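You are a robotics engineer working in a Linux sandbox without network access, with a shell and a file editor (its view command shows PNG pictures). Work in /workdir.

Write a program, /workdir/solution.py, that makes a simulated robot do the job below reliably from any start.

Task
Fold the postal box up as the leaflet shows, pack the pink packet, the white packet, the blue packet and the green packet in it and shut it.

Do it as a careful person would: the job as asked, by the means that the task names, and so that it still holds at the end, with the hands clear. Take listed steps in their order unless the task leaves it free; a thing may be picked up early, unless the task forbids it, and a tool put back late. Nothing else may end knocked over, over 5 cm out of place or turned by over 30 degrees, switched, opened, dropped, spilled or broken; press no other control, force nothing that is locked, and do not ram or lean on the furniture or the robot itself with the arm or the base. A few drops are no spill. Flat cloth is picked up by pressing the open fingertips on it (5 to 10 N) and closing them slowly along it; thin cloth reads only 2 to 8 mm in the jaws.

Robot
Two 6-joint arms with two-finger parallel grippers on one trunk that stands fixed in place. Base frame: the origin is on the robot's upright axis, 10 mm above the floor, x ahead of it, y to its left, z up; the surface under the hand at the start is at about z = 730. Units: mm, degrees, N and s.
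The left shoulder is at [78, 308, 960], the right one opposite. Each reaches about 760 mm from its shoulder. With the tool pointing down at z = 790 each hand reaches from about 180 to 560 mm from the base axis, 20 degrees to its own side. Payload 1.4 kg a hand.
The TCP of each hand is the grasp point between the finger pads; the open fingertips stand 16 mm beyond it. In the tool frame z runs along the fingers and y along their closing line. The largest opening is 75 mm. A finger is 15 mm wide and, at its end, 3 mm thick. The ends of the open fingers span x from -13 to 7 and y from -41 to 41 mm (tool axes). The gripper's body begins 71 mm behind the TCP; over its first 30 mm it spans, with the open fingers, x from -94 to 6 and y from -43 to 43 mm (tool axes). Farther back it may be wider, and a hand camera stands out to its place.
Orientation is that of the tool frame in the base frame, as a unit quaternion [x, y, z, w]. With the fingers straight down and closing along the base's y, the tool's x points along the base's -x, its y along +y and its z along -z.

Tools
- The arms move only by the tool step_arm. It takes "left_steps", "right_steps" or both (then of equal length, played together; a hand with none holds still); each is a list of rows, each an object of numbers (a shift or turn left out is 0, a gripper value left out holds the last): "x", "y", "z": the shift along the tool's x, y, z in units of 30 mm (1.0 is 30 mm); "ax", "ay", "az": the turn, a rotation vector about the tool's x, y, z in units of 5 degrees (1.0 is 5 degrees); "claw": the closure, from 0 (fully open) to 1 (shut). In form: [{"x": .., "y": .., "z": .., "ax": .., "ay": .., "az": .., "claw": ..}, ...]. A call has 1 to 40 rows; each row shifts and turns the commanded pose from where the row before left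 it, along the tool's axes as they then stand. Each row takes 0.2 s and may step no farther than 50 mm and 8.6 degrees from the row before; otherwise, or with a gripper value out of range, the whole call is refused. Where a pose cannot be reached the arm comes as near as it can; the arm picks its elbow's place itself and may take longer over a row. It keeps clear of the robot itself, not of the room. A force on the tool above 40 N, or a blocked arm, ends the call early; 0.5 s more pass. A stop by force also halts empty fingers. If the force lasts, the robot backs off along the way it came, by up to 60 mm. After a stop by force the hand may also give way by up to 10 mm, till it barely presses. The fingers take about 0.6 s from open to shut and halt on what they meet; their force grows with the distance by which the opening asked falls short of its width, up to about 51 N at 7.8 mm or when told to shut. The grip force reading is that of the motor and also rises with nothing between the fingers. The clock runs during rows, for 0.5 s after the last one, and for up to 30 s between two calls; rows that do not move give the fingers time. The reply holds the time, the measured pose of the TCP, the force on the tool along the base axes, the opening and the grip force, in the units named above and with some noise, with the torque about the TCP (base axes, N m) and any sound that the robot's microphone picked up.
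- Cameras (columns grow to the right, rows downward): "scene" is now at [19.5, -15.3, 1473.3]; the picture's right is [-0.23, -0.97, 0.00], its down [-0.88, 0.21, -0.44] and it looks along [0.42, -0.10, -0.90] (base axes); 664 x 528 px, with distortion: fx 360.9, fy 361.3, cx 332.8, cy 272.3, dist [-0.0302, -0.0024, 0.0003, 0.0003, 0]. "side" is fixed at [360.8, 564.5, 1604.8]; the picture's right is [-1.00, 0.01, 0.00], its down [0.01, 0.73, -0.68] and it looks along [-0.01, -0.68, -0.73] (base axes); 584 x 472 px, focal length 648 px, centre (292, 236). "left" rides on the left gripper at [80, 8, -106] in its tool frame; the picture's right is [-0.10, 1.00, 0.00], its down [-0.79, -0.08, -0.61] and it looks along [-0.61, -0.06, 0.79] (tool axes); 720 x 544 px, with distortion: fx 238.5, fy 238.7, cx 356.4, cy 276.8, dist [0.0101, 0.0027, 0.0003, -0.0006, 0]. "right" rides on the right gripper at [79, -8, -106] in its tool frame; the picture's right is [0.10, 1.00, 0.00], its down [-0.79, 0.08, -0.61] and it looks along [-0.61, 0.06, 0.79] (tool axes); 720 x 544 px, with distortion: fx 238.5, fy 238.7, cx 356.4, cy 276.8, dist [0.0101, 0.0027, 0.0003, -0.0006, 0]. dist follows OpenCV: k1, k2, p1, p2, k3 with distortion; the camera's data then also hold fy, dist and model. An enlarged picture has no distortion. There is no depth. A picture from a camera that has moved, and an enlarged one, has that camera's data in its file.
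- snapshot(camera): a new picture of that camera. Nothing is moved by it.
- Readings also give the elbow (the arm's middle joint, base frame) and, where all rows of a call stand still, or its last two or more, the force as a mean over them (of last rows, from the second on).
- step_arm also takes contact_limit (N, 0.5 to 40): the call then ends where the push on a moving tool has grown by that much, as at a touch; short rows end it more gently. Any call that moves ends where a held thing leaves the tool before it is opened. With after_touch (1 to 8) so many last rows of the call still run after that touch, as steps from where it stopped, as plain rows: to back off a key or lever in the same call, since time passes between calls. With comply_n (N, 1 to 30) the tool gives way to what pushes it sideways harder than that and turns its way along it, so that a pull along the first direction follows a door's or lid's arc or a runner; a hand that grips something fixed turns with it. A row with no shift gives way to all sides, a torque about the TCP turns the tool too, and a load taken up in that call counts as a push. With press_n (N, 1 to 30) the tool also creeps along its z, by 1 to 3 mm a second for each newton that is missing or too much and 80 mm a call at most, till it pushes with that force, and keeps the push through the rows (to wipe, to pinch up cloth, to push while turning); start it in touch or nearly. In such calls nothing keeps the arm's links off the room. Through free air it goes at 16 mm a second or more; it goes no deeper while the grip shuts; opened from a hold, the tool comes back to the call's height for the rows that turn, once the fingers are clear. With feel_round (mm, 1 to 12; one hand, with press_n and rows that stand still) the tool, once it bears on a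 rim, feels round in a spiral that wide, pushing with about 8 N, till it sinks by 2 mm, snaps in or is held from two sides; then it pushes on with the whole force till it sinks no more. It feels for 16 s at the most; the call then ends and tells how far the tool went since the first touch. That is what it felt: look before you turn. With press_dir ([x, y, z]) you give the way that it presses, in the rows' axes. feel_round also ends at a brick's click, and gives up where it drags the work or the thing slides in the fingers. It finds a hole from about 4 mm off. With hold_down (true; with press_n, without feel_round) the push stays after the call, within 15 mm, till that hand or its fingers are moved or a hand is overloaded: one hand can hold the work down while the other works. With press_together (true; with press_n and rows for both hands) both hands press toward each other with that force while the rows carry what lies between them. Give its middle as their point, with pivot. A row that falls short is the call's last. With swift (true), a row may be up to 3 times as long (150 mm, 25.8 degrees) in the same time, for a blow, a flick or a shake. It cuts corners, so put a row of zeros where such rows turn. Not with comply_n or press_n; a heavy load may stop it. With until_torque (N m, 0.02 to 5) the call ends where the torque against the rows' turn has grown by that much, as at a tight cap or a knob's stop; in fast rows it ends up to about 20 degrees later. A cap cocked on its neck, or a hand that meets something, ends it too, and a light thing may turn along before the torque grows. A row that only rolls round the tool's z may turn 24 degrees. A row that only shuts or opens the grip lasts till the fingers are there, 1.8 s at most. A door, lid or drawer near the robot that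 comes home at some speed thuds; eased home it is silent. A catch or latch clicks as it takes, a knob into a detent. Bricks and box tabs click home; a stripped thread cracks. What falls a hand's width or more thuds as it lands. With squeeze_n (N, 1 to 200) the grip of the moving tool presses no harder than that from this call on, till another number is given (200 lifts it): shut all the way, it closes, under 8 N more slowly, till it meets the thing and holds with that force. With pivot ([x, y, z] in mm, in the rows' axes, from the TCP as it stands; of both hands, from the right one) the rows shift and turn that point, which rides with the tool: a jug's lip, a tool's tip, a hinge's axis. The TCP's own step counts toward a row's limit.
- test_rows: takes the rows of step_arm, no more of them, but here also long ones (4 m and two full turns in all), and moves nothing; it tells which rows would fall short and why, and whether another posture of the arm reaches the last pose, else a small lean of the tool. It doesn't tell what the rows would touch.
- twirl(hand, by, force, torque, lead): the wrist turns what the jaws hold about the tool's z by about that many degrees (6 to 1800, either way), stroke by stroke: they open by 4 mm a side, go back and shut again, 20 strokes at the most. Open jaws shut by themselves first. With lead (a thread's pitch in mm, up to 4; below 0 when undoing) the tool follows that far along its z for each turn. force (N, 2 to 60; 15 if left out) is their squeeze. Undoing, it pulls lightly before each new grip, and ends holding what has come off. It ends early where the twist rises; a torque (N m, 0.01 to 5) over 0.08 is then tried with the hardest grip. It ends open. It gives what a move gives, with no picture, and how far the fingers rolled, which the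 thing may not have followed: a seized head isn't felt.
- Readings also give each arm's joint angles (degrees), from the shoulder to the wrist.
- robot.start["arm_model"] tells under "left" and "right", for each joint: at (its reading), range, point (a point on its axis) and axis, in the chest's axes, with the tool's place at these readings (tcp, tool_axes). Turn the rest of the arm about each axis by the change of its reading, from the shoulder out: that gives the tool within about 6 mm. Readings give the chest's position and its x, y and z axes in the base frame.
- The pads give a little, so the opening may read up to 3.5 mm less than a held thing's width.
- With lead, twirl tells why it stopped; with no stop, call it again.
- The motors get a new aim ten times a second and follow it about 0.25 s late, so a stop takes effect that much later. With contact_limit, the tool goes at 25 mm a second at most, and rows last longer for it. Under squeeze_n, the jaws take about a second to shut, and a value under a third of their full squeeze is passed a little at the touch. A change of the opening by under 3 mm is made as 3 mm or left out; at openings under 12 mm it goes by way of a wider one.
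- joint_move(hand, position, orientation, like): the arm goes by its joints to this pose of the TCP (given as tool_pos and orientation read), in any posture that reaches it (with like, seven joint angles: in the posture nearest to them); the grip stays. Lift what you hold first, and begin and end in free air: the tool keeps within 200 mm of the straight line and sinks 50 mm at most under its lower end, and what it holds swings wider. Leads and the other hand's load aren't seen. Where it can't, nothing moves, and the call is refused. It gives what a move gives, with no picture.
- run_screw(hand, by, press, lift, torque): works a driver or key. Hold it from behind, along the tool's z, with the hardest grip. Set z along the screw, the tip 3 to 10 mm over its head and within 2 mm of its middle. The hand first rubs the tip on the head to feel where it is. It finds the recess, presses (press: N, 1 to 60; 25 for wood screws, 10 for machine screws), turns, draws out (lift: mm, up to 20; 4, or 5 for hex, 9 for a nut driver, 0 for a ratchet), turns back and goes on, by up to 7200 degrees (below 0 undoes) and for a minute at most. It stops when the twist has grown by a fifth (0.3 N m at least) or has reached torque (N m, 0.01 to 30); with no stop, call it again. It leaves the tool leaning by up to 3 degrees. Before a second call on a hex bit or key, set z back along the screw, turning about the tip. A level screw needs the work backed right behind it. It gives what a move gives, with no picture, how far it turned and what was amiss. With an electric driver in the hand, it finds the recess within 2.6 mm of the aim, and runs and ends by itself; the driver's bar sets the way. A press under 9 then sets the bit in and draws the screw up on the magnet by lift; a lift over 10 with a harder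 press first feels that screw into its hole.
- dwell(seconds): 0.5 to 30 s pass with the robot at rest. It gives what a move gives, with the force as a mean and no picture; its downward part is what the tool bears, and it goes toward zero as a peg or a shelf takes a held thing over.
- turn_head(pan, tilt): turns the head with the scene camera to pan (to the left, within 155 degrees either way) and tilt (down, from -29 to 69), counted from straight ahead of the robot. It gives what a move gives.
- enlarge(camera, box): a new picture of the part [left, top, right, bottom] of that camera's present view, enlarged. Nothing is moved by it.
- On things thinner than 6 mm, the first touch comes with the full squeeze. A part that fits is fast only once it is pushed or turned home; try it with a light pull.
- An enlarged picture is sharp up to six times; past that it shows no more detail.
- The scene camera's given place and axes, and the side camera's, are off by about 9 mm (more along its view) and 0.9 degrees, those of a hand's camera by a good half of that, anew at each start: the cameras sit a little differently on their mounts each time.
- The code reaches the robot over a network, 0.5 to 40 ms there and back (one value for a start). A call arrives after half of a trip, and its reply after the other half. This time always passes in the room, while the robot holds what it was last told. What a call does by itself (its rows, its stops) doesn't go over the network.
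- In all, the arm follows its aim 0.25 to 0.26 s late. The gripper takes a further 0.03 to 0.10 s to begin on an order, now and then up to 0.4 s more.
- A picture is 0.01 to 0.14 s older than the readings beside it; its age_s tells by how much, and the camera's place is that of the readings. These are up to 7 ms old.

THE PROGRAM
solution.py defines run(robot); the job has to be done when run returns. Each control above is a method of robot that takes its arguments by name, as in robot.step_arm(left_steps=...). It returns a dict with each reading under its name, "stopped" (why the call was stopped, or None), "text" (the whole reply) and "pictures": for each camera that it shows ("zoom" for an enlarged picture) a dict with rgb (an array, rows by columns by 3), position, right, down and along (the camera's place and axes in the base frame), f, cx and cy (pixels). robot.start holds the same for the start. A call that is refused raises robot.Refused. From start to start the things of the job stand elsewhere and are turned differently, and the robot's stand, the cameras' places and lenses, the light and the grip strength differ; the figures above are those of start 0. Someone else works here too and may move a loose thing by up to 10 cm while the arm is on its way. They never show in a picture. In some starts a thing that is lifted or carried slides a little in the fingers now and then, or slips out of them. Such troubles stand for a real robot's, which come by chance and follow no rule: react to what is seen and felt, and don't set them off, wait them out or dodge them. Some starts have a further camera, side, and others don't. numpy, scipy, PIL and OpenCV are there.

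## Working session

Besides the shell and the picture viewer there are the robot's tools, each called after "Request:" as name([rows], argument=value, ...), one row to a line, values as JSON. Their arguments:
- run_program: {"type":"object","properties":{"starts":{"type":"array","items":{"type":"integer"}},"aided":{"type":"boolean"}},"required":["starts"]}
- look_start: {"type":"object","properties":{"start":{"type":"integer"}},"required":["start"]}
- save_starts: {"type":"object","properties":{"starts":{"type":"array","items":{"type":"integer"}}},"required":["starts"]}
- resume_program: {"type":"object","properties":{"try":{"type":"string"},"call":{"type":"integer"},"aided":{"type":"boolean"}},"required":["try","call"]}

Start 0 reads:
time_s: 0.0
left_tool_pos: [286.0, 424.5, 1000.1]
left_orientation: [-0.003, 1.0, 0.005, -0.005]
left_ft_force: [1.0, 0.6, 0.0]
left_ft_torque: [0.0, 0.03, 0.0]
left_width: 75.1
left_finger_force: 0.1
left_joint angles: [-24.4, 5.7, 0.0, 94.1, 80.4, 90.8, -24.1]
left_elbow: [102.0, 319.0, 1222.9]
right_tool_pos: [320.0, -230.5, 992.6]
right_orientation: [0.0, 1.0, 0.004, 0.001]
right_ft_force: [-0.2, -0.8, -0.5]
right_ft_torque: [0.0, 0.01, 0.04]
right_width: 75.1
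right_finger_force: 0.0
right_joint angles: [12.6, 8.5, 0.0, 92.5, 78.8, 89.6, 12.6]
right_elbow: [117.9, -287.0, 1221.1]
chest position: [-0.1, -0.0, 959.9]
chest axes: [[1.0, -0.0002, 0.0], [0.0002, 1.0, 0.0], [0.0, 0.0, 1.0]]
head pan, tilt: [-13.2, 64.2]
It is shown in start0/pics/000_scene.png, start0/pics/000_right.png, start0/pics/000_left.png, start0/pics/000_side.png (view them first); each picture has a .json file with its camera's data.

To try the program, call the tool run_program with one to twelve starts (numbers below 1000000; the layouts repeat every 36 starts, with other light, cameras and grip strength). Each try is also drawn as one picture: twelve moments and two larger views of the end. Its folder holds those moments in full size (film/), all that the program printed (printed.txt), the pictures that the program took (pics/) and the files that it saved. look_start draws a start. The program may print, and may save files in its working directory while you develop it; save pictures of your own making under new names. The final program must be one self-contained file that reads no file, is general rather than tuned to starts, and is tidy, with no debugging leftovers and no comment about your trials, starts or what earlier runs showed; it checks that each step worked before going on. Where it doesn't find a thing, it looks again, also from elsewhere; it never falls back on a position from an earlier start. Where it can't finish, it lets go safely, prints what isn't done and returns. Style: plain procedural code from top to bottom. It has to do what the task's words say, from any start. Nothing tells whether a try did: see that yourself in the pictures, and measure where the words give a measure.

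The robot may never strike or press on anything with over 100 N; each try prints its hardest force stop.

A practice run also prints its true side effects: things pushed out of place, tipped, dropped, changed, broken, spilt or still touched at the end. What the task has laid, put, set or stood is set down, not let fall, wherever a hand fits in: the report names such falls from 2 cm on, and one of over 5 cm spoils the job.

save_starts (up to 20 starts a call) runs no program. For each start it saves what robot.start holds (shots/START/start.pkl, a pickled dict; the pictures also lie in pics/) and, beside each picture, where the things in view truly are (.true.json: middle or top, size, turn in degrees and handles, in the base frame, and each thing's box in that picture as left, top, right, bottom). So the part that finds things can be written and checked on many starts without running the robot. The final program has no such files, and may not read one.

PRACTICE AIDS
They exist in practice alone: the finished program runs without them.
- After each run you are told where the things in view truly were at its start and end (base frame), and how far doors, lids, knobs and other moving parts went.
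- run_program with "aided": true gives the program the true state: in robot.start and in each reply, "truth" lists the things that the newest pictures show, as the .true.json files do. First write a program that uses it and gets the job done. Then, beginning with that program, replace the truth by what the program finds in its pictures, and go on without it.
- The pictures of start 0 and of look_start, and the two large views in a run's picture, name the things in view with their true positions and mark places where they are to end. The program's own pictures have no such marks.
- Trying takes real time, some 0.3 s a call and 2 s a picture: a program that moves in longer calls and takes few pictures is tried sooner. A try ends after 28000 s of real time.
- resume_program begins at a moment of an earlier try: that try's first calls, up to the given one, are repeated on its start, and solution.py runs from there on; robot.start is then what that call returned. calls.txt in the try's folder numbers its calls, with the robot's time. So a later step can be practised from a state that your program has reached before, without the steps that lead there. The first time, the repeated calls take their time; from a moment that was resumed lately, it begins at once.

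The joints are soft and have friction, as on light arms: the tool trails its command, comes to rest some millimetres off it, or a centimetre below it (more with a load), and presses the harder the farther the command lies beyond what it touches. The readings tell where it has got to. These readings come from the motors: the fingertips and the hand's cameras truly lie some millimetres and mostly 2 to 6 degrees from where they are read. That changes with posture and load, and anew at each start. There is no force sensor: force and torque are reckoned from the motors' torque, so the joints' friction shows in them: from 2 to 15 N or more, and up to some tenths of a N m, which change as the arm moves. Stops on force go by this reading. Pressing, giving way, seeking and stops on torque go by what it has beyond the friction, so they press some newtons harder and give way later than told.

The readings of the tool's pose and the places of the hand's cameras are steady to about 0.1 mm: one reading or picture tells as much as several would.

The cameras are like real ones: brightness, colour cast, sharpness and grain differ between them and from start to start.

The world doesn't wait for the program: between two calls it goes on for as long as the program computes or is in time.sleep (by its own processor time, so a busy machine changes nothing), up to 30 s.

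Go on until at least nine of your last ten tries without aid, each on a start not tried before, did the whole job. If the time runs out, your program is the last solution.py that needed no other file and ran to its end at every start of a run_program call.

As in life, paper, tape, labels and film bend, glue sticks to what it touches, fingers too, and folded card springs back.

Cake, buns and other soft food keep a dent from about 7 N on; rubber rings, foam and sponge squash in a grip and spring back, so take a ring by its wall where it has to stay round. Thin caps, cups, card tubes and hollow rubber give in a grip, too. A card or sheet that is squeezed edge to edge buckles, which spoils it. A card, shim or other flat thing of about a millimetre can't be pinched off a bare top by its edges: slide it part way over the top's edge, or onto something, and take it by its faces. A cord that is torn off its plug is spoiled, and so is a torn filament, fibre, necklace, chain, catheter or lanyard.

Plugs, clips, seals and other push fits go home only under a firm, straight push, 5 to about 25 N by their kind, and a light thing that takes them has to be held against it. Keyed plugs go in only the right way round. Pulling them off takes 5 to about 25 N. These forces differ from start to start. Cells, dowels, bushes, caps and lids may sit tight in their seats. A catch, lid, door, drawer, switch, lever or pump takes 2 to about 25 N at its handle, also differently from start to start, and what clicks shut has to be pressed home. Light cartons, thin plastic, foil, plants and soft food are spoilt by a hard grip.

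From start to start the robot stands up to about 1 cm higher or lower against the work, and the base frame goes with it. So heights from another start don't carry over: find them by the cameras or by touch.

```bash
cd /workdir && ls -laR . | head -50 && cat start0/pics/*.json
```

```text
.:
total 16
drwxr-xr-x  4 agent agent 4096 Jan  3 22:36 .
drwxr-xr-x 22 root  root  4096 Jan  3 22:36 ..
drwxr-xr-x  2 agent agent 4096 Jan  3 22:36 pics
drwxr-xr-x  3 agent agent 4096 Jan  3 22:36 start0

./pics:
total 8
drwxr-xr-x 2 agent agent 4096 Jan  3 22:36 .
drwxr-xr-x 4 agent agent 4096 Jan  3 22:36 ..

./start0:
total 12
drwxr-xr-x 3 agent agent 4096 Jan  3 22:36 .
drwxr-xr-x 4 agent agent 4096 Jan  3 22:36 ..
drwxr-xr-x 2 agent agent 4096 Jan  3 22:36 pics

./start0/pics:
total 1912
drwxr-xr-x 2 agent agent   4096 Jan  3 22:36 .
drwxr-xr-x 3 agent agent   4096 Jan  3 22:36 ..
-rw-r--r-- 1 agent agent    275 Jan  1  1970 000_left.json
-rw-r--r-- 1 agent agent 558213 Jan  1  1970 000_left.png
-rw-r--r-- 1 agent agent    275 Jan  1  1970 000_right.json
-rw-r--r-- 1 agent agent 503692 Jan  1  1970 000_right.png
-rw-r--r-- 1 agent agent    275 Jan  1  1970 000_scene.json
-rw-r--r-- 1 agent agent 473409 Jan  1  1970 000_scene.png
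-rw-r--r-- 1 agent agent    196 Jan  1  1970 000_side.json
-rw-r--r-- 1 agent agent 393177 Jan  1  1970 000_side.png
{"position": [206.7, 431.4, 1105.8], "right": [0.0934, 0.9956, 0.0103], "down": [0.7939, -0.0807, 0.6026], "along": [0.6008, -0.0482, -0.7979], "f": 238.5, "cx": 356.4, "cy": 276.8, "fy": 238.7, "dist": [0.0101, 0.0027, 0.0003, -0.0006, 0], "model": "radial", "age_s": 0.041}{"position": [241.4, -238.5, 1098.5], "right": [-0.0966, 0.9953, 0.0084], "down": [0.7875, 0.0714, 0.6122], "along": [0.6087, 0.0657, -0.7907], "f": 238.5, "cx": 356.4, "cy": 276.8, "fy": 238.7, "dist": [0.0101, 0.0027, 0.0003, -0.0006, 0], "model": "radial", "age_s": 0.039}{"position": [19.5, -15.3, 1473.3], "right": [-0.2279, -0.9737, 0.0], "down": [-0.8767, 0.2052, -0.4351], "along": [0.4236, -0.0992, -0.9004], "f": 360.9, "cx": 332.8, "cy": 272.3, "fy": 361.3, "dist": [-0.0302, -0.0024, 0.0003, 0.0003, 0], "model": "radial", "age_s": 0.024}{"position": [360.8, 564.5, 1604.8], "right": [-0.9999, 0.0147, 0.0], "down": [0.0107, 0.7287, -0.6848], "along": [-0.0101, -0.6847, -0.7288], "f": 648.4, "cx": 292.0, "cy": 236.0, "age_s": 0.045}
```

View /workdir/start0/pics/000_scene.png

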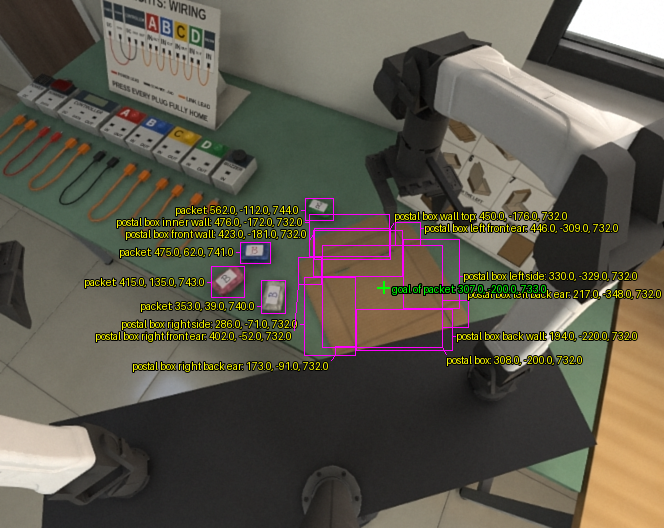

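View /workdir/start0/pics/000_side.png

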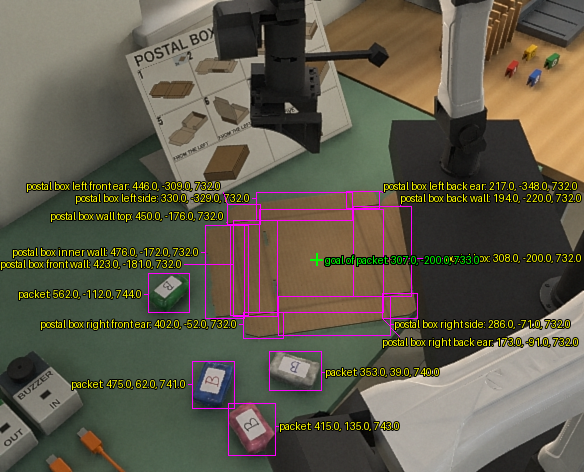

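View /workdir/start0/pics/000_left.png

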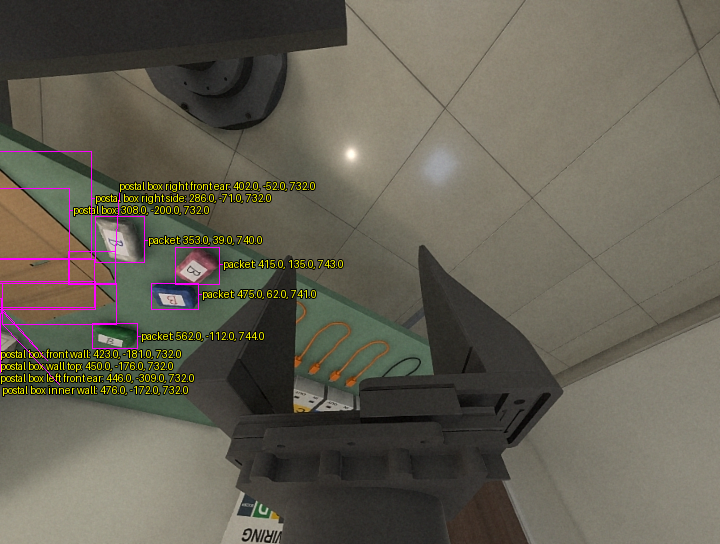

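View /workdir/start0/pics/000_right.png

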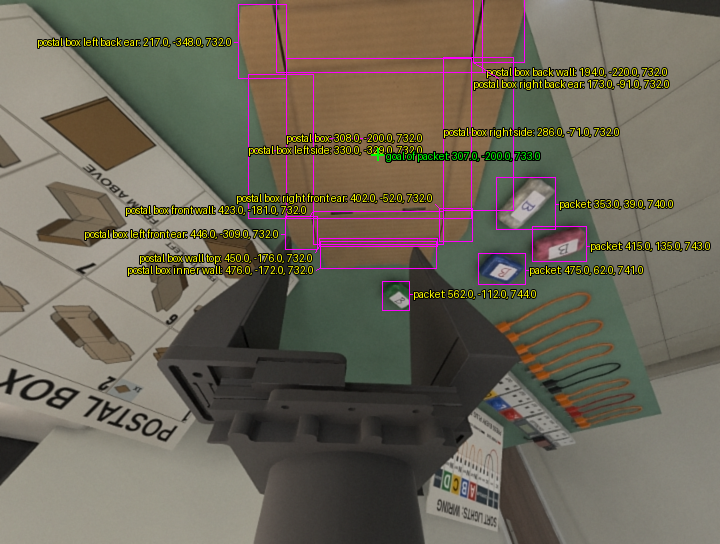

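Request:
save_starts(starts=[0,1,2,3,4,5,6,7,8,9,10,11,12,13,14,15,16,17,18,19])

```text
shots/0: start.pkl, pics/000_scene.true.json, pics/000_right.true.json, pics/000_left.true.json, pics/000_side.true.json
shots/1: start.pkl, pics/000_scene.true.json, pics/000_right.true.json, pics/000_left.true.json, pics/000_side.true.json
shots/2: start.pkl, pics/000_scene.true.json, pics/000_right.true.json, pics/000_left.true.json, pics/000_side.true.json
shots/3: start.pkl, pics/000_scene.true.json, pics/000_right.true.json, pics/000_left.true.json, pics/000_side.true.json
shots/4: start.pkl, pics/000_scene.true.json, pics/000_right.true.json, pics/000_left.true.json, pics/000_side.true.json
shots/5: start.pkl, pics/000_scene.true.json, pics/000_right.true.json, pics/000_left.true.json, pics/000_side.true.json
shots/6: start.pkl, pics/000_scene.true.json, pics/000_right.true.json, pics/000_left.true.json, pics/000_side.true.json
shots/7: start.pkl, pics/000_scene.true.json, pics/000_right.true.json, pics/000_left.true.json, pics/000_side.true.json
shots/8: start.pkl, pics/000_scene.true.json, pics/000_right.true.json, pics/000_left.true.json, pics/000_side.true.json
shots/9: start.pkl, pics/000_scene.true.json, pics/000_right.true.json, pics/000_left.true.json, pics/000_side.true.json
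shots/10: start.pkl, pics/000_scene.true.json, pics/000_right.true.json, pics/000_left.true.json, pics/000_side.true.json
shots/11: start.pkl, pics/000_scene.true.json, pics/000_right.true.json, pics/000_left.true.json, pics/000_side.true.json
shots/12: start.pkl, pics/000_scene.true.json, pics/000_right.true.json, pics/000_left.true.json, pics/000_side.true.json
shots/13: start.pkl, pics/000_scene.true.json, pics/000_right.true.json, pics/000_left.true.json, pics/000_side.true.json
shots/14: start.pkl, pics/000_scene.true.json, pics/000_right.true.json, pics/000_left.true.json, pics/000_side.true.json
shots/15: start.pkl, pics/000_scene.true.json, pics/000_right.true.json, pics/000_left.true.json, pics/000_side.true.json
shots/16: start.pkl, pics/000_scene.true.json, pics/000_right.true.json, pics/000_left.true.json, pics/000_side.true.json
shots/17: start.pkl, pics/000_scene.true.json, pics/000_right.true.json, pics/000_left.true.json, pics/000_side.true.json
shots/18: start.pkl, pics/000_scene.true.json, pics/000_right.true.json, pics/000_left.true.json, pics/000_side.true.json
shots/19: start.pkl, pics/000_scene.true.json, pics/000_right.true.json, pics/000_left.true.json, pics/000_side.true.json
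```

```bash
cd /workdir; nproc; free -g; python3 -c "import sys, numpy, scipy, cv2; print(sys.version, numpy.__version__, scipy.__version__, cv2.__version__)"; pip list 2>/dev/null | head -80
```

```text
2
               total        used        free      shared  buff/cache   available
Mem:               3           0           3           0           0           3
Swap:              0           0           0
3.13.15 (main, Aug  5 2026, 12:25:43) [GCC 15.3.0] 2.3.5 1.16.1 4.12.0
```

```bash
cd /workdir && ls shots/0 shots/0/pics; cat shots/0/pics/000_scene.true.json; echo; python3 -c "
import pickle
s=pickle.load(open('shots/0/start.pkl','rb'))
for k,v in s.items():
    if k=='pictures':
        for c,p in v.items(): print(c,{a:(b if a!='rgb' else b.shape) for a,b in p.items()})
    else: print(k,':',v)
"
```

```text
shots/0:
pics
start.pkl

shots/0/pics:
000_left.json
000_left.png
000_left.true.json
000_right.json
000_right.png
000_right.true.json
000_scene.json
000_scene.png
000_scene.true.json
000_side.json
000_side.png
000_side.true.json
{"time_s": 0.0, "things": [{"name": "postal box", "centre": [308.0, -200.0, 732.0], "size": [213.0, 183.0, 3.0], "yaw": 100.0, "tilt": 0, "foot_top_z": [730.0, 733.0], "box": [322, 245, 442, 347]}, {"name": "packet", "centre": [415.0, 135.0, 743.0], "size": [70.0, 44.0, 26.0], "yaw": -58.0, "tilt": 0, "foot_top_z": [730.0, 756.0], "box": [211, 266, 244, 297]}, {"name": "postal box inside", "top": [307.0, -200.0, 733.0], "size": [186.0, 146.0], "yaw": 100.0}, {"name": "packet", "centre": [353.0, 39.0, 740.0], "size": [72.0, 42.0, 19.0], "yaw": -20.0, "tilt": 0, "foot_top_z": [730.0, 749.0], "box": [261, 280, 285, 313]}, {"name": "packet", "centre": [475.0, 62.0, 741.0], "size": [66.0, 46.0, 21.0], "yaw": -103.0, "tilt": 0, "foot_top_z":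 [730.0, 751.0], "box": [240, 242, 270, 263]}, {"name": "packet", "centre": [562.0, -112.0, 744.0], "size": [68.0, 42.0, 28.0], "yaw": 51.0, "tilt": 0, "foot_top_z": [730.0, 758.0], "box": [305, 198, 333, 220]}, {"name": "postal box left side", "centre": [330.0, -329.0, 732.0], "moves": "turns", "axis": [-0.99, -0.17, 0.0], "pivot": [326.0, -305.0, 732.0], "now": 0.0, "shut_open": [90.0, 0.0], "box": [403, 239, 459, 308]}, {"name": "postal box front wall", "centre": [423.0, -181.0, 732.0], "moves": "turns", "axis": [0.17, -0.99, 0.0], "pivot": [399.0, -185.0, 732.0], "now": -0.0, "shut_open": [90.0, 0.0], "box": [313, 230, 402, 276]}, {"name": "postal box back wall", "centre": [194.0, -220.0, 732.0], "moves": "turns", "axis": [-0.17, 0.99, 0.0], "pivot": [218.0, -216.0, 732.0], "now": -0.0, "shut_open": [90.0, 0.0], "box": [356, 309, 452, 350]}, {"name": "postal box wall top", "centre": [450.0, -176.0, 732.0], "moves": "turns", "axis": [0.17, -0.99, 0.0], "pivot": [446.0, -177.0, 732.0], "now": -0.0, "shut_open": [90.0, 0.0], "box": [314, 228, 390, 259]}, {"name": "postal box left front ear", "centre": [446.0, -309.0, 732.0], "handles": [[467.0, -296.0, 732.0]], "moves": "turns", "axis": [0.17, -0.99, 0.0], "pivot": [417.0, -315.0, 732.0], "now": -0.0, "shut_open": [90.0, 0.0], "box": [395, 222, 420, 245]}, {"name": "postal box left back ear", "centre": [217.0, -348.0, 732.0], "handles": [[195.0, -342.0, 732.0]], "moves": "turns", "axis": [-0.17, 0.99, 0.0], "pivot": [244.0, -344.0, 732.0], "now": 0.0, "shut_open": [90.0, 0.0], "box": [442, 300, 468, 327]}, {"name": "postal box right side", "centre": [286.0, -71.0, 732.0], "moves": "turns", "axis": [0.99, 0.17, 0.0], "pivot": [291.0, -95.0, 732.0], "now": 0.0, "shut_open": [90.0, 0.0], "box": [304, 277, 355, 355]}, {"name":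 "postal box inner wall", "centre": [476.0, -172.0, 732.0], "handles": [[491.0, -169.0, 732.0]], "moves": "turns", "axis": [0.17, -0.99, 0.0], "pivot": [453.0, -176.0, 732.0], "now": -0.0, "shut_open": [90.0, 0.0], "box": [309, 214, 389, 256]}, {"name": "postal box right front ear", "centre": [402.0, -52.0, 732.0], "handles": [[425.0, -52.0, 732.0]], "moves": "turns", "axis": [0.17, -0.99, 0.0], "pivot": [373.0, -56.0, 732.0], "now": -0.0, "shut_open": [90.0, 0.0], "box": [298, 257, 321, 284]}, {"name": "postal box right back ear", "centre": [173.0, -91.0, 732.0], "handles": [[153.0, -99.0, 732.0]], "moves": "turns", "axis": [-0.17, 0.99, 0.0], "pivot": [199.0, -86.0, 732.0], "now": 0.0, "shut_open": [90.0, 0.0], "box": [335, 346, 355, 355]}]}
stopped : None
text : time_s: 0.0
left_tool_pos: [286.0, 424.5, 1000.1]
left_orientation: [-0.003, 1.0, 0.005, -0.005]
left_ft_force: [1.0, 0.6, 0.0]
left_ft_torque: [0.0, 0.03, 0.0]
left_width: 75.1
left_finger_force: 0.1
left_joint angles: [-24.4, 5.7, 0.0, 94.1, 80.4, 90.8, -24.1]
left_elbow: [102.0, 319.0, 1222.9]
right_tool_pos: [320.0, -230.5, 992.6]
right_orientation: [0.0, 1.0, 0.004, 0.001]
right_ft_force: [-0.2, -0.8, -0.5]
right_ft_torque: [0.0, 0.01, 0.04]
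right_width: 75.1
right_finger_force: 0.0
right_joint angles: [12.6, 8.5, 0.0, 92.5, 78.8, 89.6, 12.6]
right_elbow: [117.9, -287.0, 1221.1]
chest position: [-0.1, -0.0, 959.9]
chest axes: [[1.0, -0.0002, 0.0], [0.0002, 1.0, 0.0], [0.0, 0.0, 1.0]]
head pan, tilt: [-13.2, 64.2]
time_s : 0.0
left_tool_pos : [286.0, 424.5, 1000.1]
left_orientation : [-0.003, 1.0, 0.005, -0.005]
left_ft_force : [1.0, 0.6, 0.0]
left_ft_torque : [0.0, 0.03, 0.0]
left_width : 75.1
left_finger_force : 0.1
left_joint angles : [-24.4, 5.7, 0.0, 94.1, 80.4, 90.8, -24.1]
left_elbow : [102.0, 319.0, 1222.9]
right_tool_pos : [320.0, -230.5, 992.6]
right_orientation : [0.0, 1.0, 0.004, 0.001]
right_ft_force : [-0.2, -0.8, -0.5]
right_ft_torque : [0.0, 0.01, 0.04]
right_width : 75.1
right_finger_force : 0.0
right_joint angles : [12.6, 8.5, 0.0, 92.5, 78.8, 89.6, 12.6]
right_elbow : [117.9, -287.0, 1221.1]
chest position : [-0.1, -0.0, 959.9]
chest axes : [[1.0, -0.0002, 0.0], [0.0002, 1.0, 0.0], [0.0, 0.0, 1.0]]
head pan, tilt : [-13.2, 64.2]
scene {'position': array([  19.5,  -15.3, 1473.3]), 'right': array([-0.2279, -0.9737,  0.    ]), 'down': array([-0.8767,  0.2052, -0.4351]), 'along': array([ 0.4236, -0.0992, -0.9004]), 'f': 360.9, 'cx': 332.8, 'cy': 272.3, 'fy': 361.3, 'dist': array([-0.0302, -0.0024,  0.0003,  0.0003,  0.    ]), 'model': 'radial', 'age_s': 0.024, 'rgb': (528, 664, 3)}
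right {'position': array([ 241.4, -238.5, 1098.5]), 'right': array([-0.0966,  0.9953,  0.0084]), 'down': array([0.7875, 0.0714, 0.6122]), 'along': array([ 0.6087,  0.0657, -0.7907]), 'f': 238.5, 'cx': 356.4, 'cy': 276.8, 'fy': 238.7, 'dist': array([ 0.0101,  0.0027,  0.0003, -0.0006,  0.    ]), 'model': 'radial', 'age_s': 0.039, 'rgb': (544, 720, 3)}
left {'position': array([ 206.7,  431.4, 1105.8]), 'right': array([0.0934, 0.9956, 0.0103]), 'down': array([ 0.7939, -0.0807,  0.6026]), 'along': array([ 0.6008, -0.0482, -0.7979]), 'f': 238.5, 'cx': 356.4, 'cy': 276.8, 'fy': 238.7, 'dist': array([ 0.0101,  0.0027,  0.0003, -0.0006,  0.    ]), 'model': 'radial', 'age_s': 0.041, 'rgb': (544, 720, 3)}
side {'position': array([ 360.8,  564.5, 1604.8]), 'right': array([-0.9999,  0.0147,  0.    ]), 'down': array([ 0.0107,  0.7287, -0.6848]), 'along': array([-0.0101, -0.6847, -0.7288]), 'f': 648.4, 'cx': 292.0, 'cy': 236.0, 'age_s': 0.045, 'rgb': (472, 584, 3)}
arm_model : {'left': {'at': [-24.39, 5.75, 0.0, 94.07, 80.35, 90.77, -24.11], 'range': [[-148.0, 173.0], [-88.0, 118.0], [0.0, 0.0], [2.0, 175.0], [-88.0, 88.0], [2.0, 178.0], [-118.0, 118.0]], 'point': [[60.0, 300.0, -40.9], [78.2, 308.2, 0.0], [78.2, 308.2, 0.0], [102.3, 319.2, 262.7], [331.5, 423.1, 280.0], [367.3, 439.3, 205.9], [331.0, 423.4, 170.7]], 'axis': [[0.0, 0.0, -1.0], [-0.4129, 0.9108, 0.0], [0.0, 0.0, 0.0], [-0.4129, 0.9108, 0.0], [-0.4129, 0.9108, 0.0], [0.9108, 0.4129, -0.0031], [0.0084, -0.011, 0.9999]], 'slides': [False, False, False, False, False, False, False], 'tcp': [285.9, 424.6, 40.1], 'tool_axes': [[-1.0, -0.0048, 0.0083], [-0.0047, 0.9999, 0.0111], [-0.0084, 0.011, -0.9999]]}, 'right': {'at': [12.63, 8.54, 0.0, 92.51, 78.78, 89.56, 12.65], 'range': [[-148.0, 173.0], [-88.0, 118.0], [0.0, 0.0], [2.0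, 175.0], [-88.0, 88.0], [2.0, 178.0], [-118.0, 118.0]], 'point': [[60.0, -300.0, -40.9], [79.5, -295.6, 0.0], [79.5, -295.6, 0.0], [117.8, -287.0, 261.1], [363.6, -231.9, 273.0], [402.4, -223.3, 199.1], [363.9, -231.6, 163.7]], 'axis': [[0.0, 0.0, 1.0], [-0.2187, 0.9758, 0.0], [0.0, 0.0, 0.0], [-0.2187, 0.9758, 0.0], [-0.2187, 0.9758, 0.0], [-0.9758, -0.2187, -0.003], [0.0012, 0.0082, -1.0]], 'slides': [False, False, False, False, False, False, False], 'tcp': [320.1, -230.5, 32.6], 'tool_axes': [[-1.0, 0.0003, -0.0012], [0.0003, 1.0, 0.0082], [0.0012, 0.0082, -1.0]]}}
```

Request:
save_starts(starts=[20,21,22,23,24,25,26,27,28,29,30,31,32,33,34,35])

```text
shots/20: start.pkl, pics/000_scene.true.json, pics/000_right.true.json, pics/000_left.true.json, pics/000_side.true.json
shots/21: start.pkl, pics/000_scene.true.json, pics/000_right.true.json, pics/000_left.true.json, pics/000_side.true.json
shots/22: start.pkl, pics/000_scene.true.json, pics/000_right.true.json, pics/000_left.true.json, pics/000_side.true.json
shots/23: start.pkl, pics/000_scene.true.json, pics/000_right.true.json, pics/000_left.true.json, pics/000_side.true.json
shots/24: start.pkl, pics/000_scene.true.json, pics/000_right.true.json, pics/000_left.true.json, pics/000_side.true.json
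shots/25: start.pkl, pics/000_scene.true.json, pics/000_right.true.json, pics/000_left.true.json, pics/000_side.true.json
shots/26: start.pkl, pics/000_scene.true.json, pics/000_right.true.json, pics/000_left.true.json, pics/000_side.true.json
shots/27: start.pkl, pics/000_scene.true.json, pics/000_right.true.json, pics/000_left.true.json, pics/000_side.true.json
shots/28: start.pkl, pics/000_scene.true.json, pics/000_right.true.json, pics/000_left.true.json, pics/000_side.true.json
shots/29: start.pkl, pics/000_scene.true.json, pics/000_right.true.json, pics/000_left.true.json, pics/000_side.true.json
shots/30: start.pkl, pics/000_scene.true.json, pics/000_right.true.json, pics/000_left.true.json, pics/000_side.true.json
shots/31: start.pkl, pics/000_scene.true.json, pics/000_right.true.json, pics/000_left.true.json, pics/000_side.true.json
shots/32: start.pkl, pics/000_scene.true.json, pics/000_right.true.json, pics/000_left.true.json, pics/000_side.true.json
shots/33: start.pkl, pics/000_scene.true.json, pics/000_right.true.json, pics/000_left.true.json, pics/000_side.true.json
shots/34: start.pkl, pics/000_scene.true.json, pics/000_right.true.json, pics/000_left.true.json, pics/000_side.true.json
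shots/35: start.pkl, pics/000_scene.true.json, pics/000_right.true.json, pics/000_left.true.json, pics/000_side.true.json
```

```bash
cd /workdir && mkdir -p dev && cat > dev/summ.py <<'E'
import json,pickle,glob,numpy as np
for s in range(36):
    th={}
    pk=[]
    for f in glob.glob(f'shots/{s}/pics/*.true.json'):
        for t in json.load(open(f))['things']:
            if t['name']=='packet':
                if not any(p['centre']==t['centre'] for p in pk): pk.append(t)
            else: th[t['name']]=t
    st=pickle.load(open(f'shots/{s}/start.pkl','rb'))
    b=th['postal box']
    print(s,b['centre'],b['size'],b['yaw'],th.get('postal box inside',{}).get('size'),'L',st['left_tool_pos'],'R',st['right_tool_pos'],st['head pan, tilt'],list(st['pictures']))
    print('    ',[(p['centre'],p['size'],p['yaw']) for p in pk])
    extra=[n for n in th if n.replace('postal box','').strip() not in ('','inside','left side','right side','front wall','back wall','wall top','inner wall','left front ear','left back ear','right front ear','right back ear')]
    if extra: print('    ',extra)
E
python3 dev/summ.py
python3 -c "
import cv2,numpy as np
for k in range(3):
    ims=[cv2.resize(cv2.imread(f'shots/{s}/pics/000_scene.png'),(498,396)) for s in range(k*12,k*12+12)]
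    cv2.imwrite(f'dev/m{k}.png',np.vstack([np.hstack(ims[i*4:i*4+4]) for i in range(3)]))
"
```

```text
0 [308.0, -200.0, 732.0] [213.0, 183.0, 3.0] 100.0 [186.0, 146.0] L [286.0, 424.5, 1000.1] R [320.0, -230.5, 992.6] [-13.2, 64.2] ['scene', 'right', 'left', 'side']
     [([415.0, 135.0, 743.0], [70.0, 44.0, 26.0], -58.0), ([353.0, 39.0, 740.0], [72.0, 42.0, 19.0], -20.0), ([475.0, 62.0, 741.0], [66.0, 46.0, 21.0], -103.0), ([562.0, -112.0, 744.0], [68.0, 42.0, 28.0], 51.0)]
1 [476.0, -260.0, 750.0] [213.0, 183.0, 3.0] 141.0 [186.0, 146.0] L [278.2, 437.1, 1009.3] R [298.0, -144.1, 1015.9] [-11.4, 58.7] ['scene', 'right', 'left', 'side']
     [([399.0, 42.0, 761.0], [70.0, 44.0, 26.0], 30.0), ([424.0, 184.0, 758.0], [72.0, 42.0, 19.0], 123.0), ([516.0, 144.0, 759.0], [66.0, 46.0, 21.0], 81.0), ([565.0, 23.0, 762.0], [68.0, 42.0, 28.0], 109.0)]
     ['link lead', 'postal box right lid wing']
2 [347.0, -154.0, 744.0] [213.0, 183.0, 3.0] 125.0 [186.0, 146.0] L [343.2, 501.7, 954.0] R [308.0, -126.1, 953.9] [-21.9, 63.7] ['scene', 'right', 'left', 'side']
     [([621.0, -57.0, 755.0], [70.0, 44.0, 26.0], 31.0), ([583.0, 131.0, 752.0], [72.0, 42.0, 19.0], 118.0), ([474.0, 100.0, 753.0], [66.0, 46.0, 21.0], 55.0), ([536.0, 34.0, 756.0], [68.0, 42.0, 28.0], -24.0)]
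     ['postal box lid']
3 [407.0, -233.0, 750.0] [213.0, 183.0, 3.0] 129.0 [186.0, 146.0] L [282.6, 432.4, 999.2] R [322.5, -226.7, 1008.8] [-16.5, 65.4] ['scene', 'right', 'left', 'side']
     [([664.0, -62.0, 762.0], [70.0, 44.0, 26.0], 45.0), ([428.0, 60.0, 758.0], [72.0, 42.0, 19.0], -97.0), ([631.0, 66.0, 759.0], [66.0, 46.0, 21.0], 52.0), ([574.0, -23.0, 763.0], [68.0, 42.0, 28.0], -71.0)]
     ['postal box lid', 'postal box right lid wing']
4 [329.0, -224.0, 747.0] [213.0, 183.0, 3.0] 128.0 [186.0, 146.0] L [317.8, 96.6, 958.2] R [320.1, -231.0, 985.9] [-14.7, 59.0] ['scene', 'right', 'left', 'side']
     [([633.0, 78.0, 759.0], [70.0, 44.0, 26.0], -13.0), ([530.0, -27.0, 755.0], [72.0, 42.0, 19.0], -97.0), ([600.0, -155.0, 756.0], [66.0, 46.0, 21.0], 167.0), ([720.0, -71.0, 760.0], [68.0, 42.0, 28.0], 6.0)]
5 [381.0, -161.0, 745.0] [213.0, 183.0, 3.0] 140.0 [186.0, 146.0] L [300.1, 150.9, 994.2] R [352.2, -179.9, 954.2] [10.2, 52.8] ['scene', 'right', 'left', 'side']
     [([570.0, 20.0, 756.0], [70.0, 44.0, 26.0], -130.0), ([583.0, 258.0, 753.0], [72.0, 42.0, 19.0], -56.0), ([585.0, 146.0, 754.0], [66.0, 46.0, 21.0], -4.0), ([702.0, -26.0, 757.0], [68.0, 42.0, 28.0], -122.0)]
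     ['postal box lid']
6 [334.0, -33.0, 738.0] [213.0, 183.0, 3.0] 138.0 [186.0, 146.0] L [274.6, 189.9, 1016.3] R [268.6, -39.6, 947.7] [6.5, 61.1] ['scene', 'right', 'left', 'side']
     [([469.0, 264.0, 750.0], [70.0, 44.0, 26.0], -15.0), ([389.0, 200.0, 746.0], [72.0, 42.0, 19.0], -23.0), ([624.0, 167.0, 747.0], [66.0, 46.0, 21.0], -82.0), ([547.0, 107.0, 751.0], [68.0, 42.0, 28.0], -123.0)]
     ['postal box lid']
7 [323.0, -207.0, 751.0] [213.0, 183.0, 3.0] 140.0 [186.0, 146.0] L [287.0, 419.4, 958.0] R [361.0, -287.1, 960.4] [-23.6, 64.6] ['scene', 'right', 'left', 'side']
     [([535.0, 127.0, 762.0], [70.0, 44.0, 26.0], -148.0), ([624.0, -134.0, 759.0], [72.0, 42.0, 19.0], -82.0), ([468.0, 40.0, 760.0], [66.0, 46.0, 21.0], 106.0), ([547.0, -32.0, 763.0], [68.0, 42.0, 28.0], 170.0)]
     ['postal box left lid wing', 'postal box lid', 'postal box leaflet']
8 [350.0, -239.0, 738.0] [213.0, 183.0, 3.0] 123.0 [186.0, 146.0] L [325.7, 70.7, 949.6] R [329.3, -216.5, 992.7] [-15.0, 61.4] ['scene', 'right', 'left', 'side']
     [([563.0, 90.0, 749.0], [70.0, 44.0, 26.0], -38.0), ([549.0, -143.0, 746.0], [72.0, 42.0, 19.0], -55.0), ([385.0, 14.0, 747.0], [66.0, 46.0, 21.0], -159.0), ([615.0, -47.0, 750.0], [68.0, 42.0, 28.0], -60.0)]
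9 [406.0, -64.0, 738.0] [213.0, 183.0, 3.0] 131.0 [186.0, 146.0] L [297.1, 261.6, 986.4] R [268.1, -50.2, 986.2] [3.1, 60.8] ['scene', 'right', 'left', 'side']
     [([562.0, 372.0, 749.0], [70.0, 44.0, 26.0], 66.0), ([530.0, 161.0, 746.0], [72.0, 42.0, 19.0], -115.0), ([645.0, 309.0, 747.0], [66.0, 46.0, 21.0], -176.0), ([632.0, 150.0, 750.0], [68.0, 42.0, 28.0], -120.0)]
     ['postal box right lid wing', 'postal box lid', 'postal box left lid wing']
10 [354.0, -9.0, 739.0] [213.0, 183.0, 3.0] 145.0 [186.0, 146.0] L [324.6, 289.5, 989.1] R [269.1, -41.5, 949.7] [-5.7, 58.5] ['scene', 'right', 'left', 'side']
     [([422.0, 232.0, 751.0], [70.0, 44.0, 26.0], -37.0), ([603.0, 156.0, 747.0], [72.0, 42.0, 19.0], -66.0), ([684.0, 311.0, 748.0], [66.0, 46.0, 21.0], 16.0), ([526.0, 267.0, 752.0], [68.0, 42.0, 28.0], 94.0)]
     ['postal box lid', 'postal box right lid wing', 'postal box left lid wing']
11 [329.0, -155.0, 737.0] [213.0, 183.0, 3.0] 115.0 [186.0, 146.0] L [271.2, 455.7, 966.6] R [296.9, -150.5, 1010.5] [-2.5, 63.0] ['scene', 'right', 'left', 'side']
     [([539.0, 179.0, 749.0], [70.0, 44.0, 26.0], 133.0), ([406.0, 126.0, 745.0], [72.0, 42.0, 19.0], -132.0), ([569.0, 66.0, 746.0], [66.0, 46.0, 21.0], -167.0), ([672.0, -32.0, 750.0], [68.0, 42.0, 28.0], 108.0)]
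     ['postal box lid']
12 [384.0, -5.0, 733.0] [213.0, 183.0, 3.0] 130.0 [186.0, 146.0] L [253.0, 592.1, 943.6] R [270.8, -41.6, 943.1] [4.9, 58.3] ['scene', 'right', 'left', 'side']
     [([499.0, 366.0, 745.0], [70.0, 44.0, 26.0], 20.0), ([560.0, 291.0, 741.0], [72.0, 42.0, 19.0], 94.0), ([660.0, 144.0, 742.0], [66.0, 46.0, 21.0], -8.0), ([648.0, 254.0, 746.0], [68.0, 42.0, 28.0], 132.0)]
     ['postal box lid', 'postal box right lid wing', 'postal box left lid wing', 'postal box lid flap']
13 [302.0, -118.0, 737.0] [213.0, 183.0, 3.0] 142.0 [186.0, 146.0] L [315.4, 106.9, 948.9] R [307.0, -126.2, 1000.3] [-11.5, 63.9] ['scene', 'right', 'left', 'side']
     [([433.0, 180.0, 749.0], [70.0, 44.0, 26.0], -145.0), ([535.0, 95.0, 745.0], [72.0, 42.0, 19.0], -155.0), ([638.0, 7.0, 746.0], [66.0, 46.0, 21.0], 125.0), ([565.0, -122.0, 750.0], [68.0, 42.0, 28.0], -13.0)]
14 [380.0, -173.0, 734.0] [213.0, 183.0, 3.0] 145.0 [186.0, 146.0] L [252.0, 477.3, 966.6] R [271.7, -446.6, 977.6] [3.0, 64.0] ['scene', 'right', 'left', 'side']
     [([517.0, 187.0, 746.0], [70.0, 44.0, 26.0], -162.0), ([606.0, 260.0, 742.0], [72.0, 42.0, 19.0], 172.0), ([618.0, 116.0, 743.0], [66.0, 46.0, 21.0], -74.0), ([652.0, -1.0, 747.0], [68.0, 42.0, 28.0], -48.0)]
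     ['postal box left lid wing', 'postal box lid flap', 'postal box lid', 'postal box right lid wing', 'postal box leaflet']
15 [442.0, -260.0, 743.0] [213.0, 183.0, 3.0] -168.0 [186.0, 146.0] L [346.3, 492.6, 953.7] R [359.0, -164.1, 953.0] [3.2, 59.9] ['scene', 'right', 'left', 'side']
     [([287.0, 184.0, 755.0], [70.0, 44.0, 26.0], 170.0), ([412.0, 109.0, 751.0], [72.0, 42.0, 19.0], 137.0), ([617.0, 105.0, 752.0], [66.0, 46.0, 21.0], -92.0), ([512.0, 67.0, 756.0], [68.0, 42.0, 28.0], 83.0)]
     ['link lead', 'link plug']
16 [444.0, -129.0, 751.0] [213.0, 183.0, 3.0] 110.0 [186.0, 146.0] L [256.8, 472.3, 960.0] R [301.1, -142.5, 1005.7] [-5.8, 59.4] ['scene', 'right', 'left', 'side']
     [([674.0, 49.0, 763.0], [70.0, 44.0, 26.0], -99.0), ([516.0, 140.0, 760.0], [72.0, 42.0, 19.0], 153.0), ([631.0, 129.0, 761.0], [66.0, 46.0, 21.0], 35.0), ([607.0, 229.0, 764.0], [68.0, 42.0, 28.0], 1.0)]
     ['postal box lid', 'postal box right lid wing', 'postal box left lid wing', 'postal box lid flap']
17 [397.0, -237.0, 746.0] [213.0, 183.0, 3.0] 110.0 [186.0, 146.0] L [316.7, 102.0, 956.6] R [338.7, -201.3, 979.9] [-13.7, 58.7] ['scene', 'right', 'left', 'side']
     [([580.0, 79.0, 757.0], [70.0, 44.0, 26.0], 35.0), ([470.0, 22.0, 754.0], [72.0, 42.0, 19.0], -46.0), ([695.0, -110.0, 755.0], [66.0, 46.0, 21.0], -172.0), ([707.0, 33.0, 758.0], [68.0, 42.0, 28.0], -35.0)]
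     ['postal box lid', 'postal box right lid wing']
18 [422.0, -133.0, 735.0] [213.0, 183.0, 3.0] 136.0 [186.0, 146.0] L [248.4, 482.9, 1009.0] R [269.2, -65.2, 1001.9] [4.5, 59.5] ['scene', 'right', 'left', 'side']
     [([666.0, 305.0, 746.0], [70.0, 44.0, 26.0], -129.0), ([536.0, 151.0, 743.0], [72.0, 42.0, 19.0], 118.0), ([604.0, 209.0, 744.0], [66.0, 46.0, 21.0], 44.0), ([671.0, 77.0, 747.0], [68.0, 42.0, 28.0], 52.0)]
     ['postal box right lid wing', 'postal box lid']
19 [373.0, -213.0, 739.0] [213.0, 183.0, 3.0] 130.0 [186.0, 146.0] L [325.1, 71.6, 950.4] R [318.8, -232.3, 1025.6] [-26.7, 63.0] ['scene', 'right', 'left', 'side']
     [([735.0, -134.0, 751.0], [70.0, 44.0, 26.0], 23.0), ([649.0, -251.0, 747.0], [72.0, 42.0, 19.0], -62.0), ([525.0, 7.0, 748.0], [66.0, 46.0, 21.0], -152.0), ([640.0, -54.0, 752.0], [68.0, 42.0, 28.0], 49.0)]
     ['postal box lid']
20 [524.0, -50.0, 747.0] [213.0, 183.0, 3.0] 127.0 [186.0, 146.0] L [271.3, 195.7, 1024.1] R [271.3, -44.0, 956.5] [6.7, 54.6] ['scene', 'right', 'left', 'side']
     [([617.0, 361.0, 758.0], [70.0, 44.0, 26.0], -163.0), ([498.0, 195.0, 755.0], [72.0, 42.0, 19.0], 49.0), ([673.0, 246.0, 756.0], [66.0, 46.0, 21.0], -139.0), ([742.0, 85.0, 759.0], [68.0, 42.0, 28.0], 173.0)]
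     ['postal box right lid wing', 'postal box lid', 'postal box lid flap', 'postal box left lid wing']
21 [535.0, -253.0, 740.0] [213.0, 183.0, 3.0] 170.0 [186.0, 146.0] L [281.1, 437.2, 1008.5] R [356.3, -169.2, 950.1] [-4.5, 59.2] ['scene', 'right', 'left', 'side']
     [([427.0, 64.0, 752.0], [70.0, 44.0, 26.0], -11.0), ([367.0, -35.0, 748.0], [72.0, 42.0, 19.0], -180.0), ([420.0, 196.0, 749.0], [66.0, 46.0, 21.0], 166.0), ([547.0, 131.0, 753.0], [68.0, 42.0, 28.0], 139.0)]
     ['link lead', 'link plug']
22 [337.0, -284.0, 738.0] [213.0, 183.0, 3.0] 129.0 [186.0, 146.0] L [316.7, 100.0, 948.5] R [366.9, -276.0, 947.9] [-17.1, 59.3] ['scene', 'right', 'left', 'side']
     [([571.0, 21.0, 750.0], [70.0, 44.0, 26.0], -54.0), ([449.0, -28.0, 746.0], [72.0, 42.0, 19.0], 18.0), ([696.0, -99.0, 747.0], [66.0, 46.0, 21.0], 148.0), ([620.0, 140.0, 751.0], [68.0, 42.0, 28.0], 165.0)]
23 [322.0, -225.0, 732.0] [213.0, 183.0, 3.0] 96.0 [186.0, 146.0] L [298.5, 403.5, 962.8] R [273.1, -190.7, 1021.4] [-15.5, 63.8] ['scene', 'right', 'left', 'side']
     [([668.0, 9.0, 744.0], [70.0, 44.0, 26.0], 146.0), ([460.0, 20.0, 741.0], [72.0, 42.0, 19.0], -98.0), ([552.0, -52.0, 742.0], [66.0, 46.0, 21.0], 20.0), ([660.0, -213.0, 745.0], [68.0, 42.0, 28.0], -30.0)]
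     ['postal box lid', 'postal box right lid wing']
24 [255.0, -172.0, 737.0] [213.0, 183.0, 3.0] 119.0 [186.0, 146.0] L [303.1, 387.5, 980.2] R [289.9, -267.2, 1025.1] [-20.1, 64.3] ['scene', 'right', 'left', 'side']
     [([492.0, 13.0, 748.0], [70.0, 44.0, 26.0], -167.0), ([518.0, -61.0, 745.0], [72.0, 42.0, 19.0], 40.0), ([518.0, -252.0, 746.0], [66.0, 46.0, 21.0], 104.0), ([577.0, -181.0, 749.0], [68.0, 42.0, 28.0], 118.0)]
     ['postal box leaflet', 'postal box left lid wing']
25 [399.0, -1.0, 736.0] [213.0, 183.0, 3.0] 151.0 [186.0, 146.0] L [376.6, 349.4, 945.5] R [325.1, -72.5, 945.9] [0.7, 60.8] ['scene', 'right', 'left', 'side']
     [([579.0, 335.0, 748.0], [70.0, 44.0, 26.0], -2.0), ([517.0, 255.0, 744.0], [72.0, 42.0, 19.0], 3.0), ([587.0, 162.0, 745.0], [66.0, 46.0, 21.0], -153.0), ([694.0, 255.0, 749.0], [68.0, 42.0, 28.0], -61.0)]
     ['postal box lid', 'postal box right lid wing', 'postal box left lid wing']
26 [392.0, -134.0, 749.0] [213.0, 183.0, 3.0] 139.0 [186.0, 146.0] L [338.2, 205.2, 959.3] R [257.9, -91.5, 1007.3] [3.5, 59.0] ['scene', 'right', 'left', 'side']
     [([717.0, 242.0, 761.0], [70.0, 44.0, 26.0], -20.0), ([575.0, 146.0, 757.0], [72.0, 42.0, 19.0], 58.0), ([488.0, 225.0, 758.0], [66.0, 46.0, 21.0], -59.0), ([718.0, 30.0, 762.0], [68.0, 42.0, 28.0], 75.0)]
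     ['postal box right lid wing', 'postal box lid']
27 [285.0, -223.0, 742.0] [213.0, 183.0, 3.0] 147.0 [186.0, 146.0] L [297.2, 407.5, 985.3] R [289.8, -267.5, 1030.4] [-26.4, 66.3] ['scene', 'right', 'left', 'side']
     [([486.0, 28.0, 754.0], [70.0, 44.0, 26.0], 55.0), ([625.0, -200.0, 750.0], [72.0, 42.0, 19.0], 106.0), ([587.0, 90.0, 751.0], [66.0, 46.0, 21.0], 25.0), ([649.0, -70.0, 755.0], [68.0, 42.0, 28.0], 41.0)]
     ['postal box lid']
28 [343.0, -237.0, 747.0] [213.0, 183.0, 3.0] 162.0 [186.0, 146.0] L [277.3, 446.6, 955.5] R [279.9, -181.4, 1017.5] [0.6, 65.0] ['scene', 'right', 'left', 'side']
     [([549.0, 79.0, 758.0], [70.0, 44.0, 26.0], 156.0), ([345.0, 197.0, 755.0], [72.0, 42.0, 19.0], 121.0), ([515.0, 168.0, 756.0], [66.0, 46.0, 21.0], -174.0), ([458.0, 12.0, 759.0], [68.0, 42.0, 28.0], -126.0)]
     ['link lead', 'link plug']
29 [346.0, -212.0, 738.0] [213.0, 183.0, 3.0] 111.0 [186.0, 146.0] L [313.8, 110.9, 989.5] R [318.7, -226.0, 948.5] [-25.5, 57.6] ['scene', 'right', 'left', 'side']
     [([551.0, 92.0, 750.0], [70.0, 44.0, 26.0], 16.0), ([683.0, 131.0, 747.0], [72.0, 42.0, 19.0], 155.0), ([611.0, 17.0, 748.0], [66.0, 46.0, 21.0], -52.0), ([669.0, -116.0, 751.0], [68.0, 42.0, 28.0], -153.0)]
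     ['postal box lid']
30 [314.0, -163.0, 737.0] [213.0, 183.0, 3.0] 108.0 [186.0, 146.0] L [270.9, 451.9, 999.9] R [252.1, -101.0, 1016.0] [-12.5, 63.6] ['scene', 'right', 'left', 'side']
     [([587.0, -3.0, 749.0], [70.0, 44.0, 26.0], -81.0), ([461.0, 83.0, 745.0], [72.0, 42.0, 19.0], -144.0), ([597.0, 158.0, 746.0], [66.0, 46.0, 21.0], 93.0), ([682.0, 81.0, 750.0], [68.0, 42.0, 28.0], -170.0)]
     ['postal box lid']
31 [412.0, -137.0, 732.0] [213.0, 183.0, 3.0] 127.0 [186.0, 146.0] L [357.8, 170.4, 942.4] R [354.9, -171.5, 941.3] [-13.9, 51.7] ['scene', 'right', 'left', 'side']
     [([531.0, 215.0, 743.0], [70.0, 44.0, 26.0], -80.0), ([673.0, 208.0, 740.0], [72.0, 42.0, 19.0], 134.0), ([408.0, 155.0, 741.0], [66.0, 46.0, 21.0], 55.0), ([688.0, 22.0, 744.0], [68.0, 42.0, 28.0], 27.0)]
     ['postal box lid', 'postal box right lid wing', 'postal box left lid wing']
32 [484.0, -273.0, 749.0] [213.0, 183.0, 3.0] -177.0 [186.0, 146.0] L [284.2, 432.9, 956.4] R [318.5, -232.9, 993.1] [-8.2, 58.5] ['scene', 'right', 'left', 'side']
     [([406.0, 177.0, 761.0], [70.0, 44.0, 26.0], 61.0), ([414.0, -19.0, 757.0], [72.0, 42.0, 19.0], 80.0), ([475.0, 67.0, 758.0], [66.0, 46.0, 21.0], -33.0), ([599.0, 100.0, 762.0], [68.0, 42.0, 28.0], 126.0)]
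     ['link lead', 'postal box right lid wing']
33 [272.0, -282.0, 751.0] [213.0, 183.0, 3.0] 96.0 [186.0, 146.0] L [308.5, 376.2, 958.2] R [357.6, -333.6, 960.1] [-22.7, 61.8] ['scene', 'right', 'left', 'side']
     [([599.0, 2.0, 762.0], [70.0, 44.0, 26.0], -99.0), ([476.0, -39.0, 759.0], [72.0, 42.0, 19.0], 167.0), ([591.0, -113.0, 760.0], [66.0, 46.0, 21.0], 19.0), ([559.0, -225.0, 763.0], [68.0, 42.0, 28.0], -49.0)]
     ['postal box leaflet']
34 [356.0, -210.0, 749.0] [213.0, 183.0, 3.0] 149.0 [186.0, 146.0] L [306.7, 128.9, 959.1] R [299.4, -147.3, 992.3] [-9.1, 61.7] ['scene', 'right', 'left', 'side']
     [([297.0, 205.0, 760.0], [70.0, 44.0, 26.0], -127.0), ([344.0, 87.0, 757.0], [72.0, 42.0, 19.0], -163.0), ([514.0, 138.0, 758.0], [66.0, 46.0, 21.0], -133.0), ([407.0, 184.0, 761.0], [68.0, 42.0, 28.0], -130.0)]
     ['link lead', 'link plug']
35 [433.0, 1.0, 733.0] [213.0, 183.0, 3.0] 128.0 [186.0, 146.0] L [288.4, 267.4, 1022.8] R [297.3, -401.3, 977.7] [14.9, 62.6] ['scene', 'right', 'left', 'side']
     [([567.0, 351.0, 745.0], [70.0, 44.0, 26.0], 90.0), ([497.0, 254.0, 741.0], [72.0, 42.0, 19.0], -59.0), ([619.0, 264.0, 742.0], [66.0, 46.0, 21.0], -16.0), ([656.0, 147.0, 746.0], [68.0, 42.0, 28.0], -79.0)]
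     ['postal box left lid wing', 'postal box lid flap', 'postal box lid', 'plywood divider']
```

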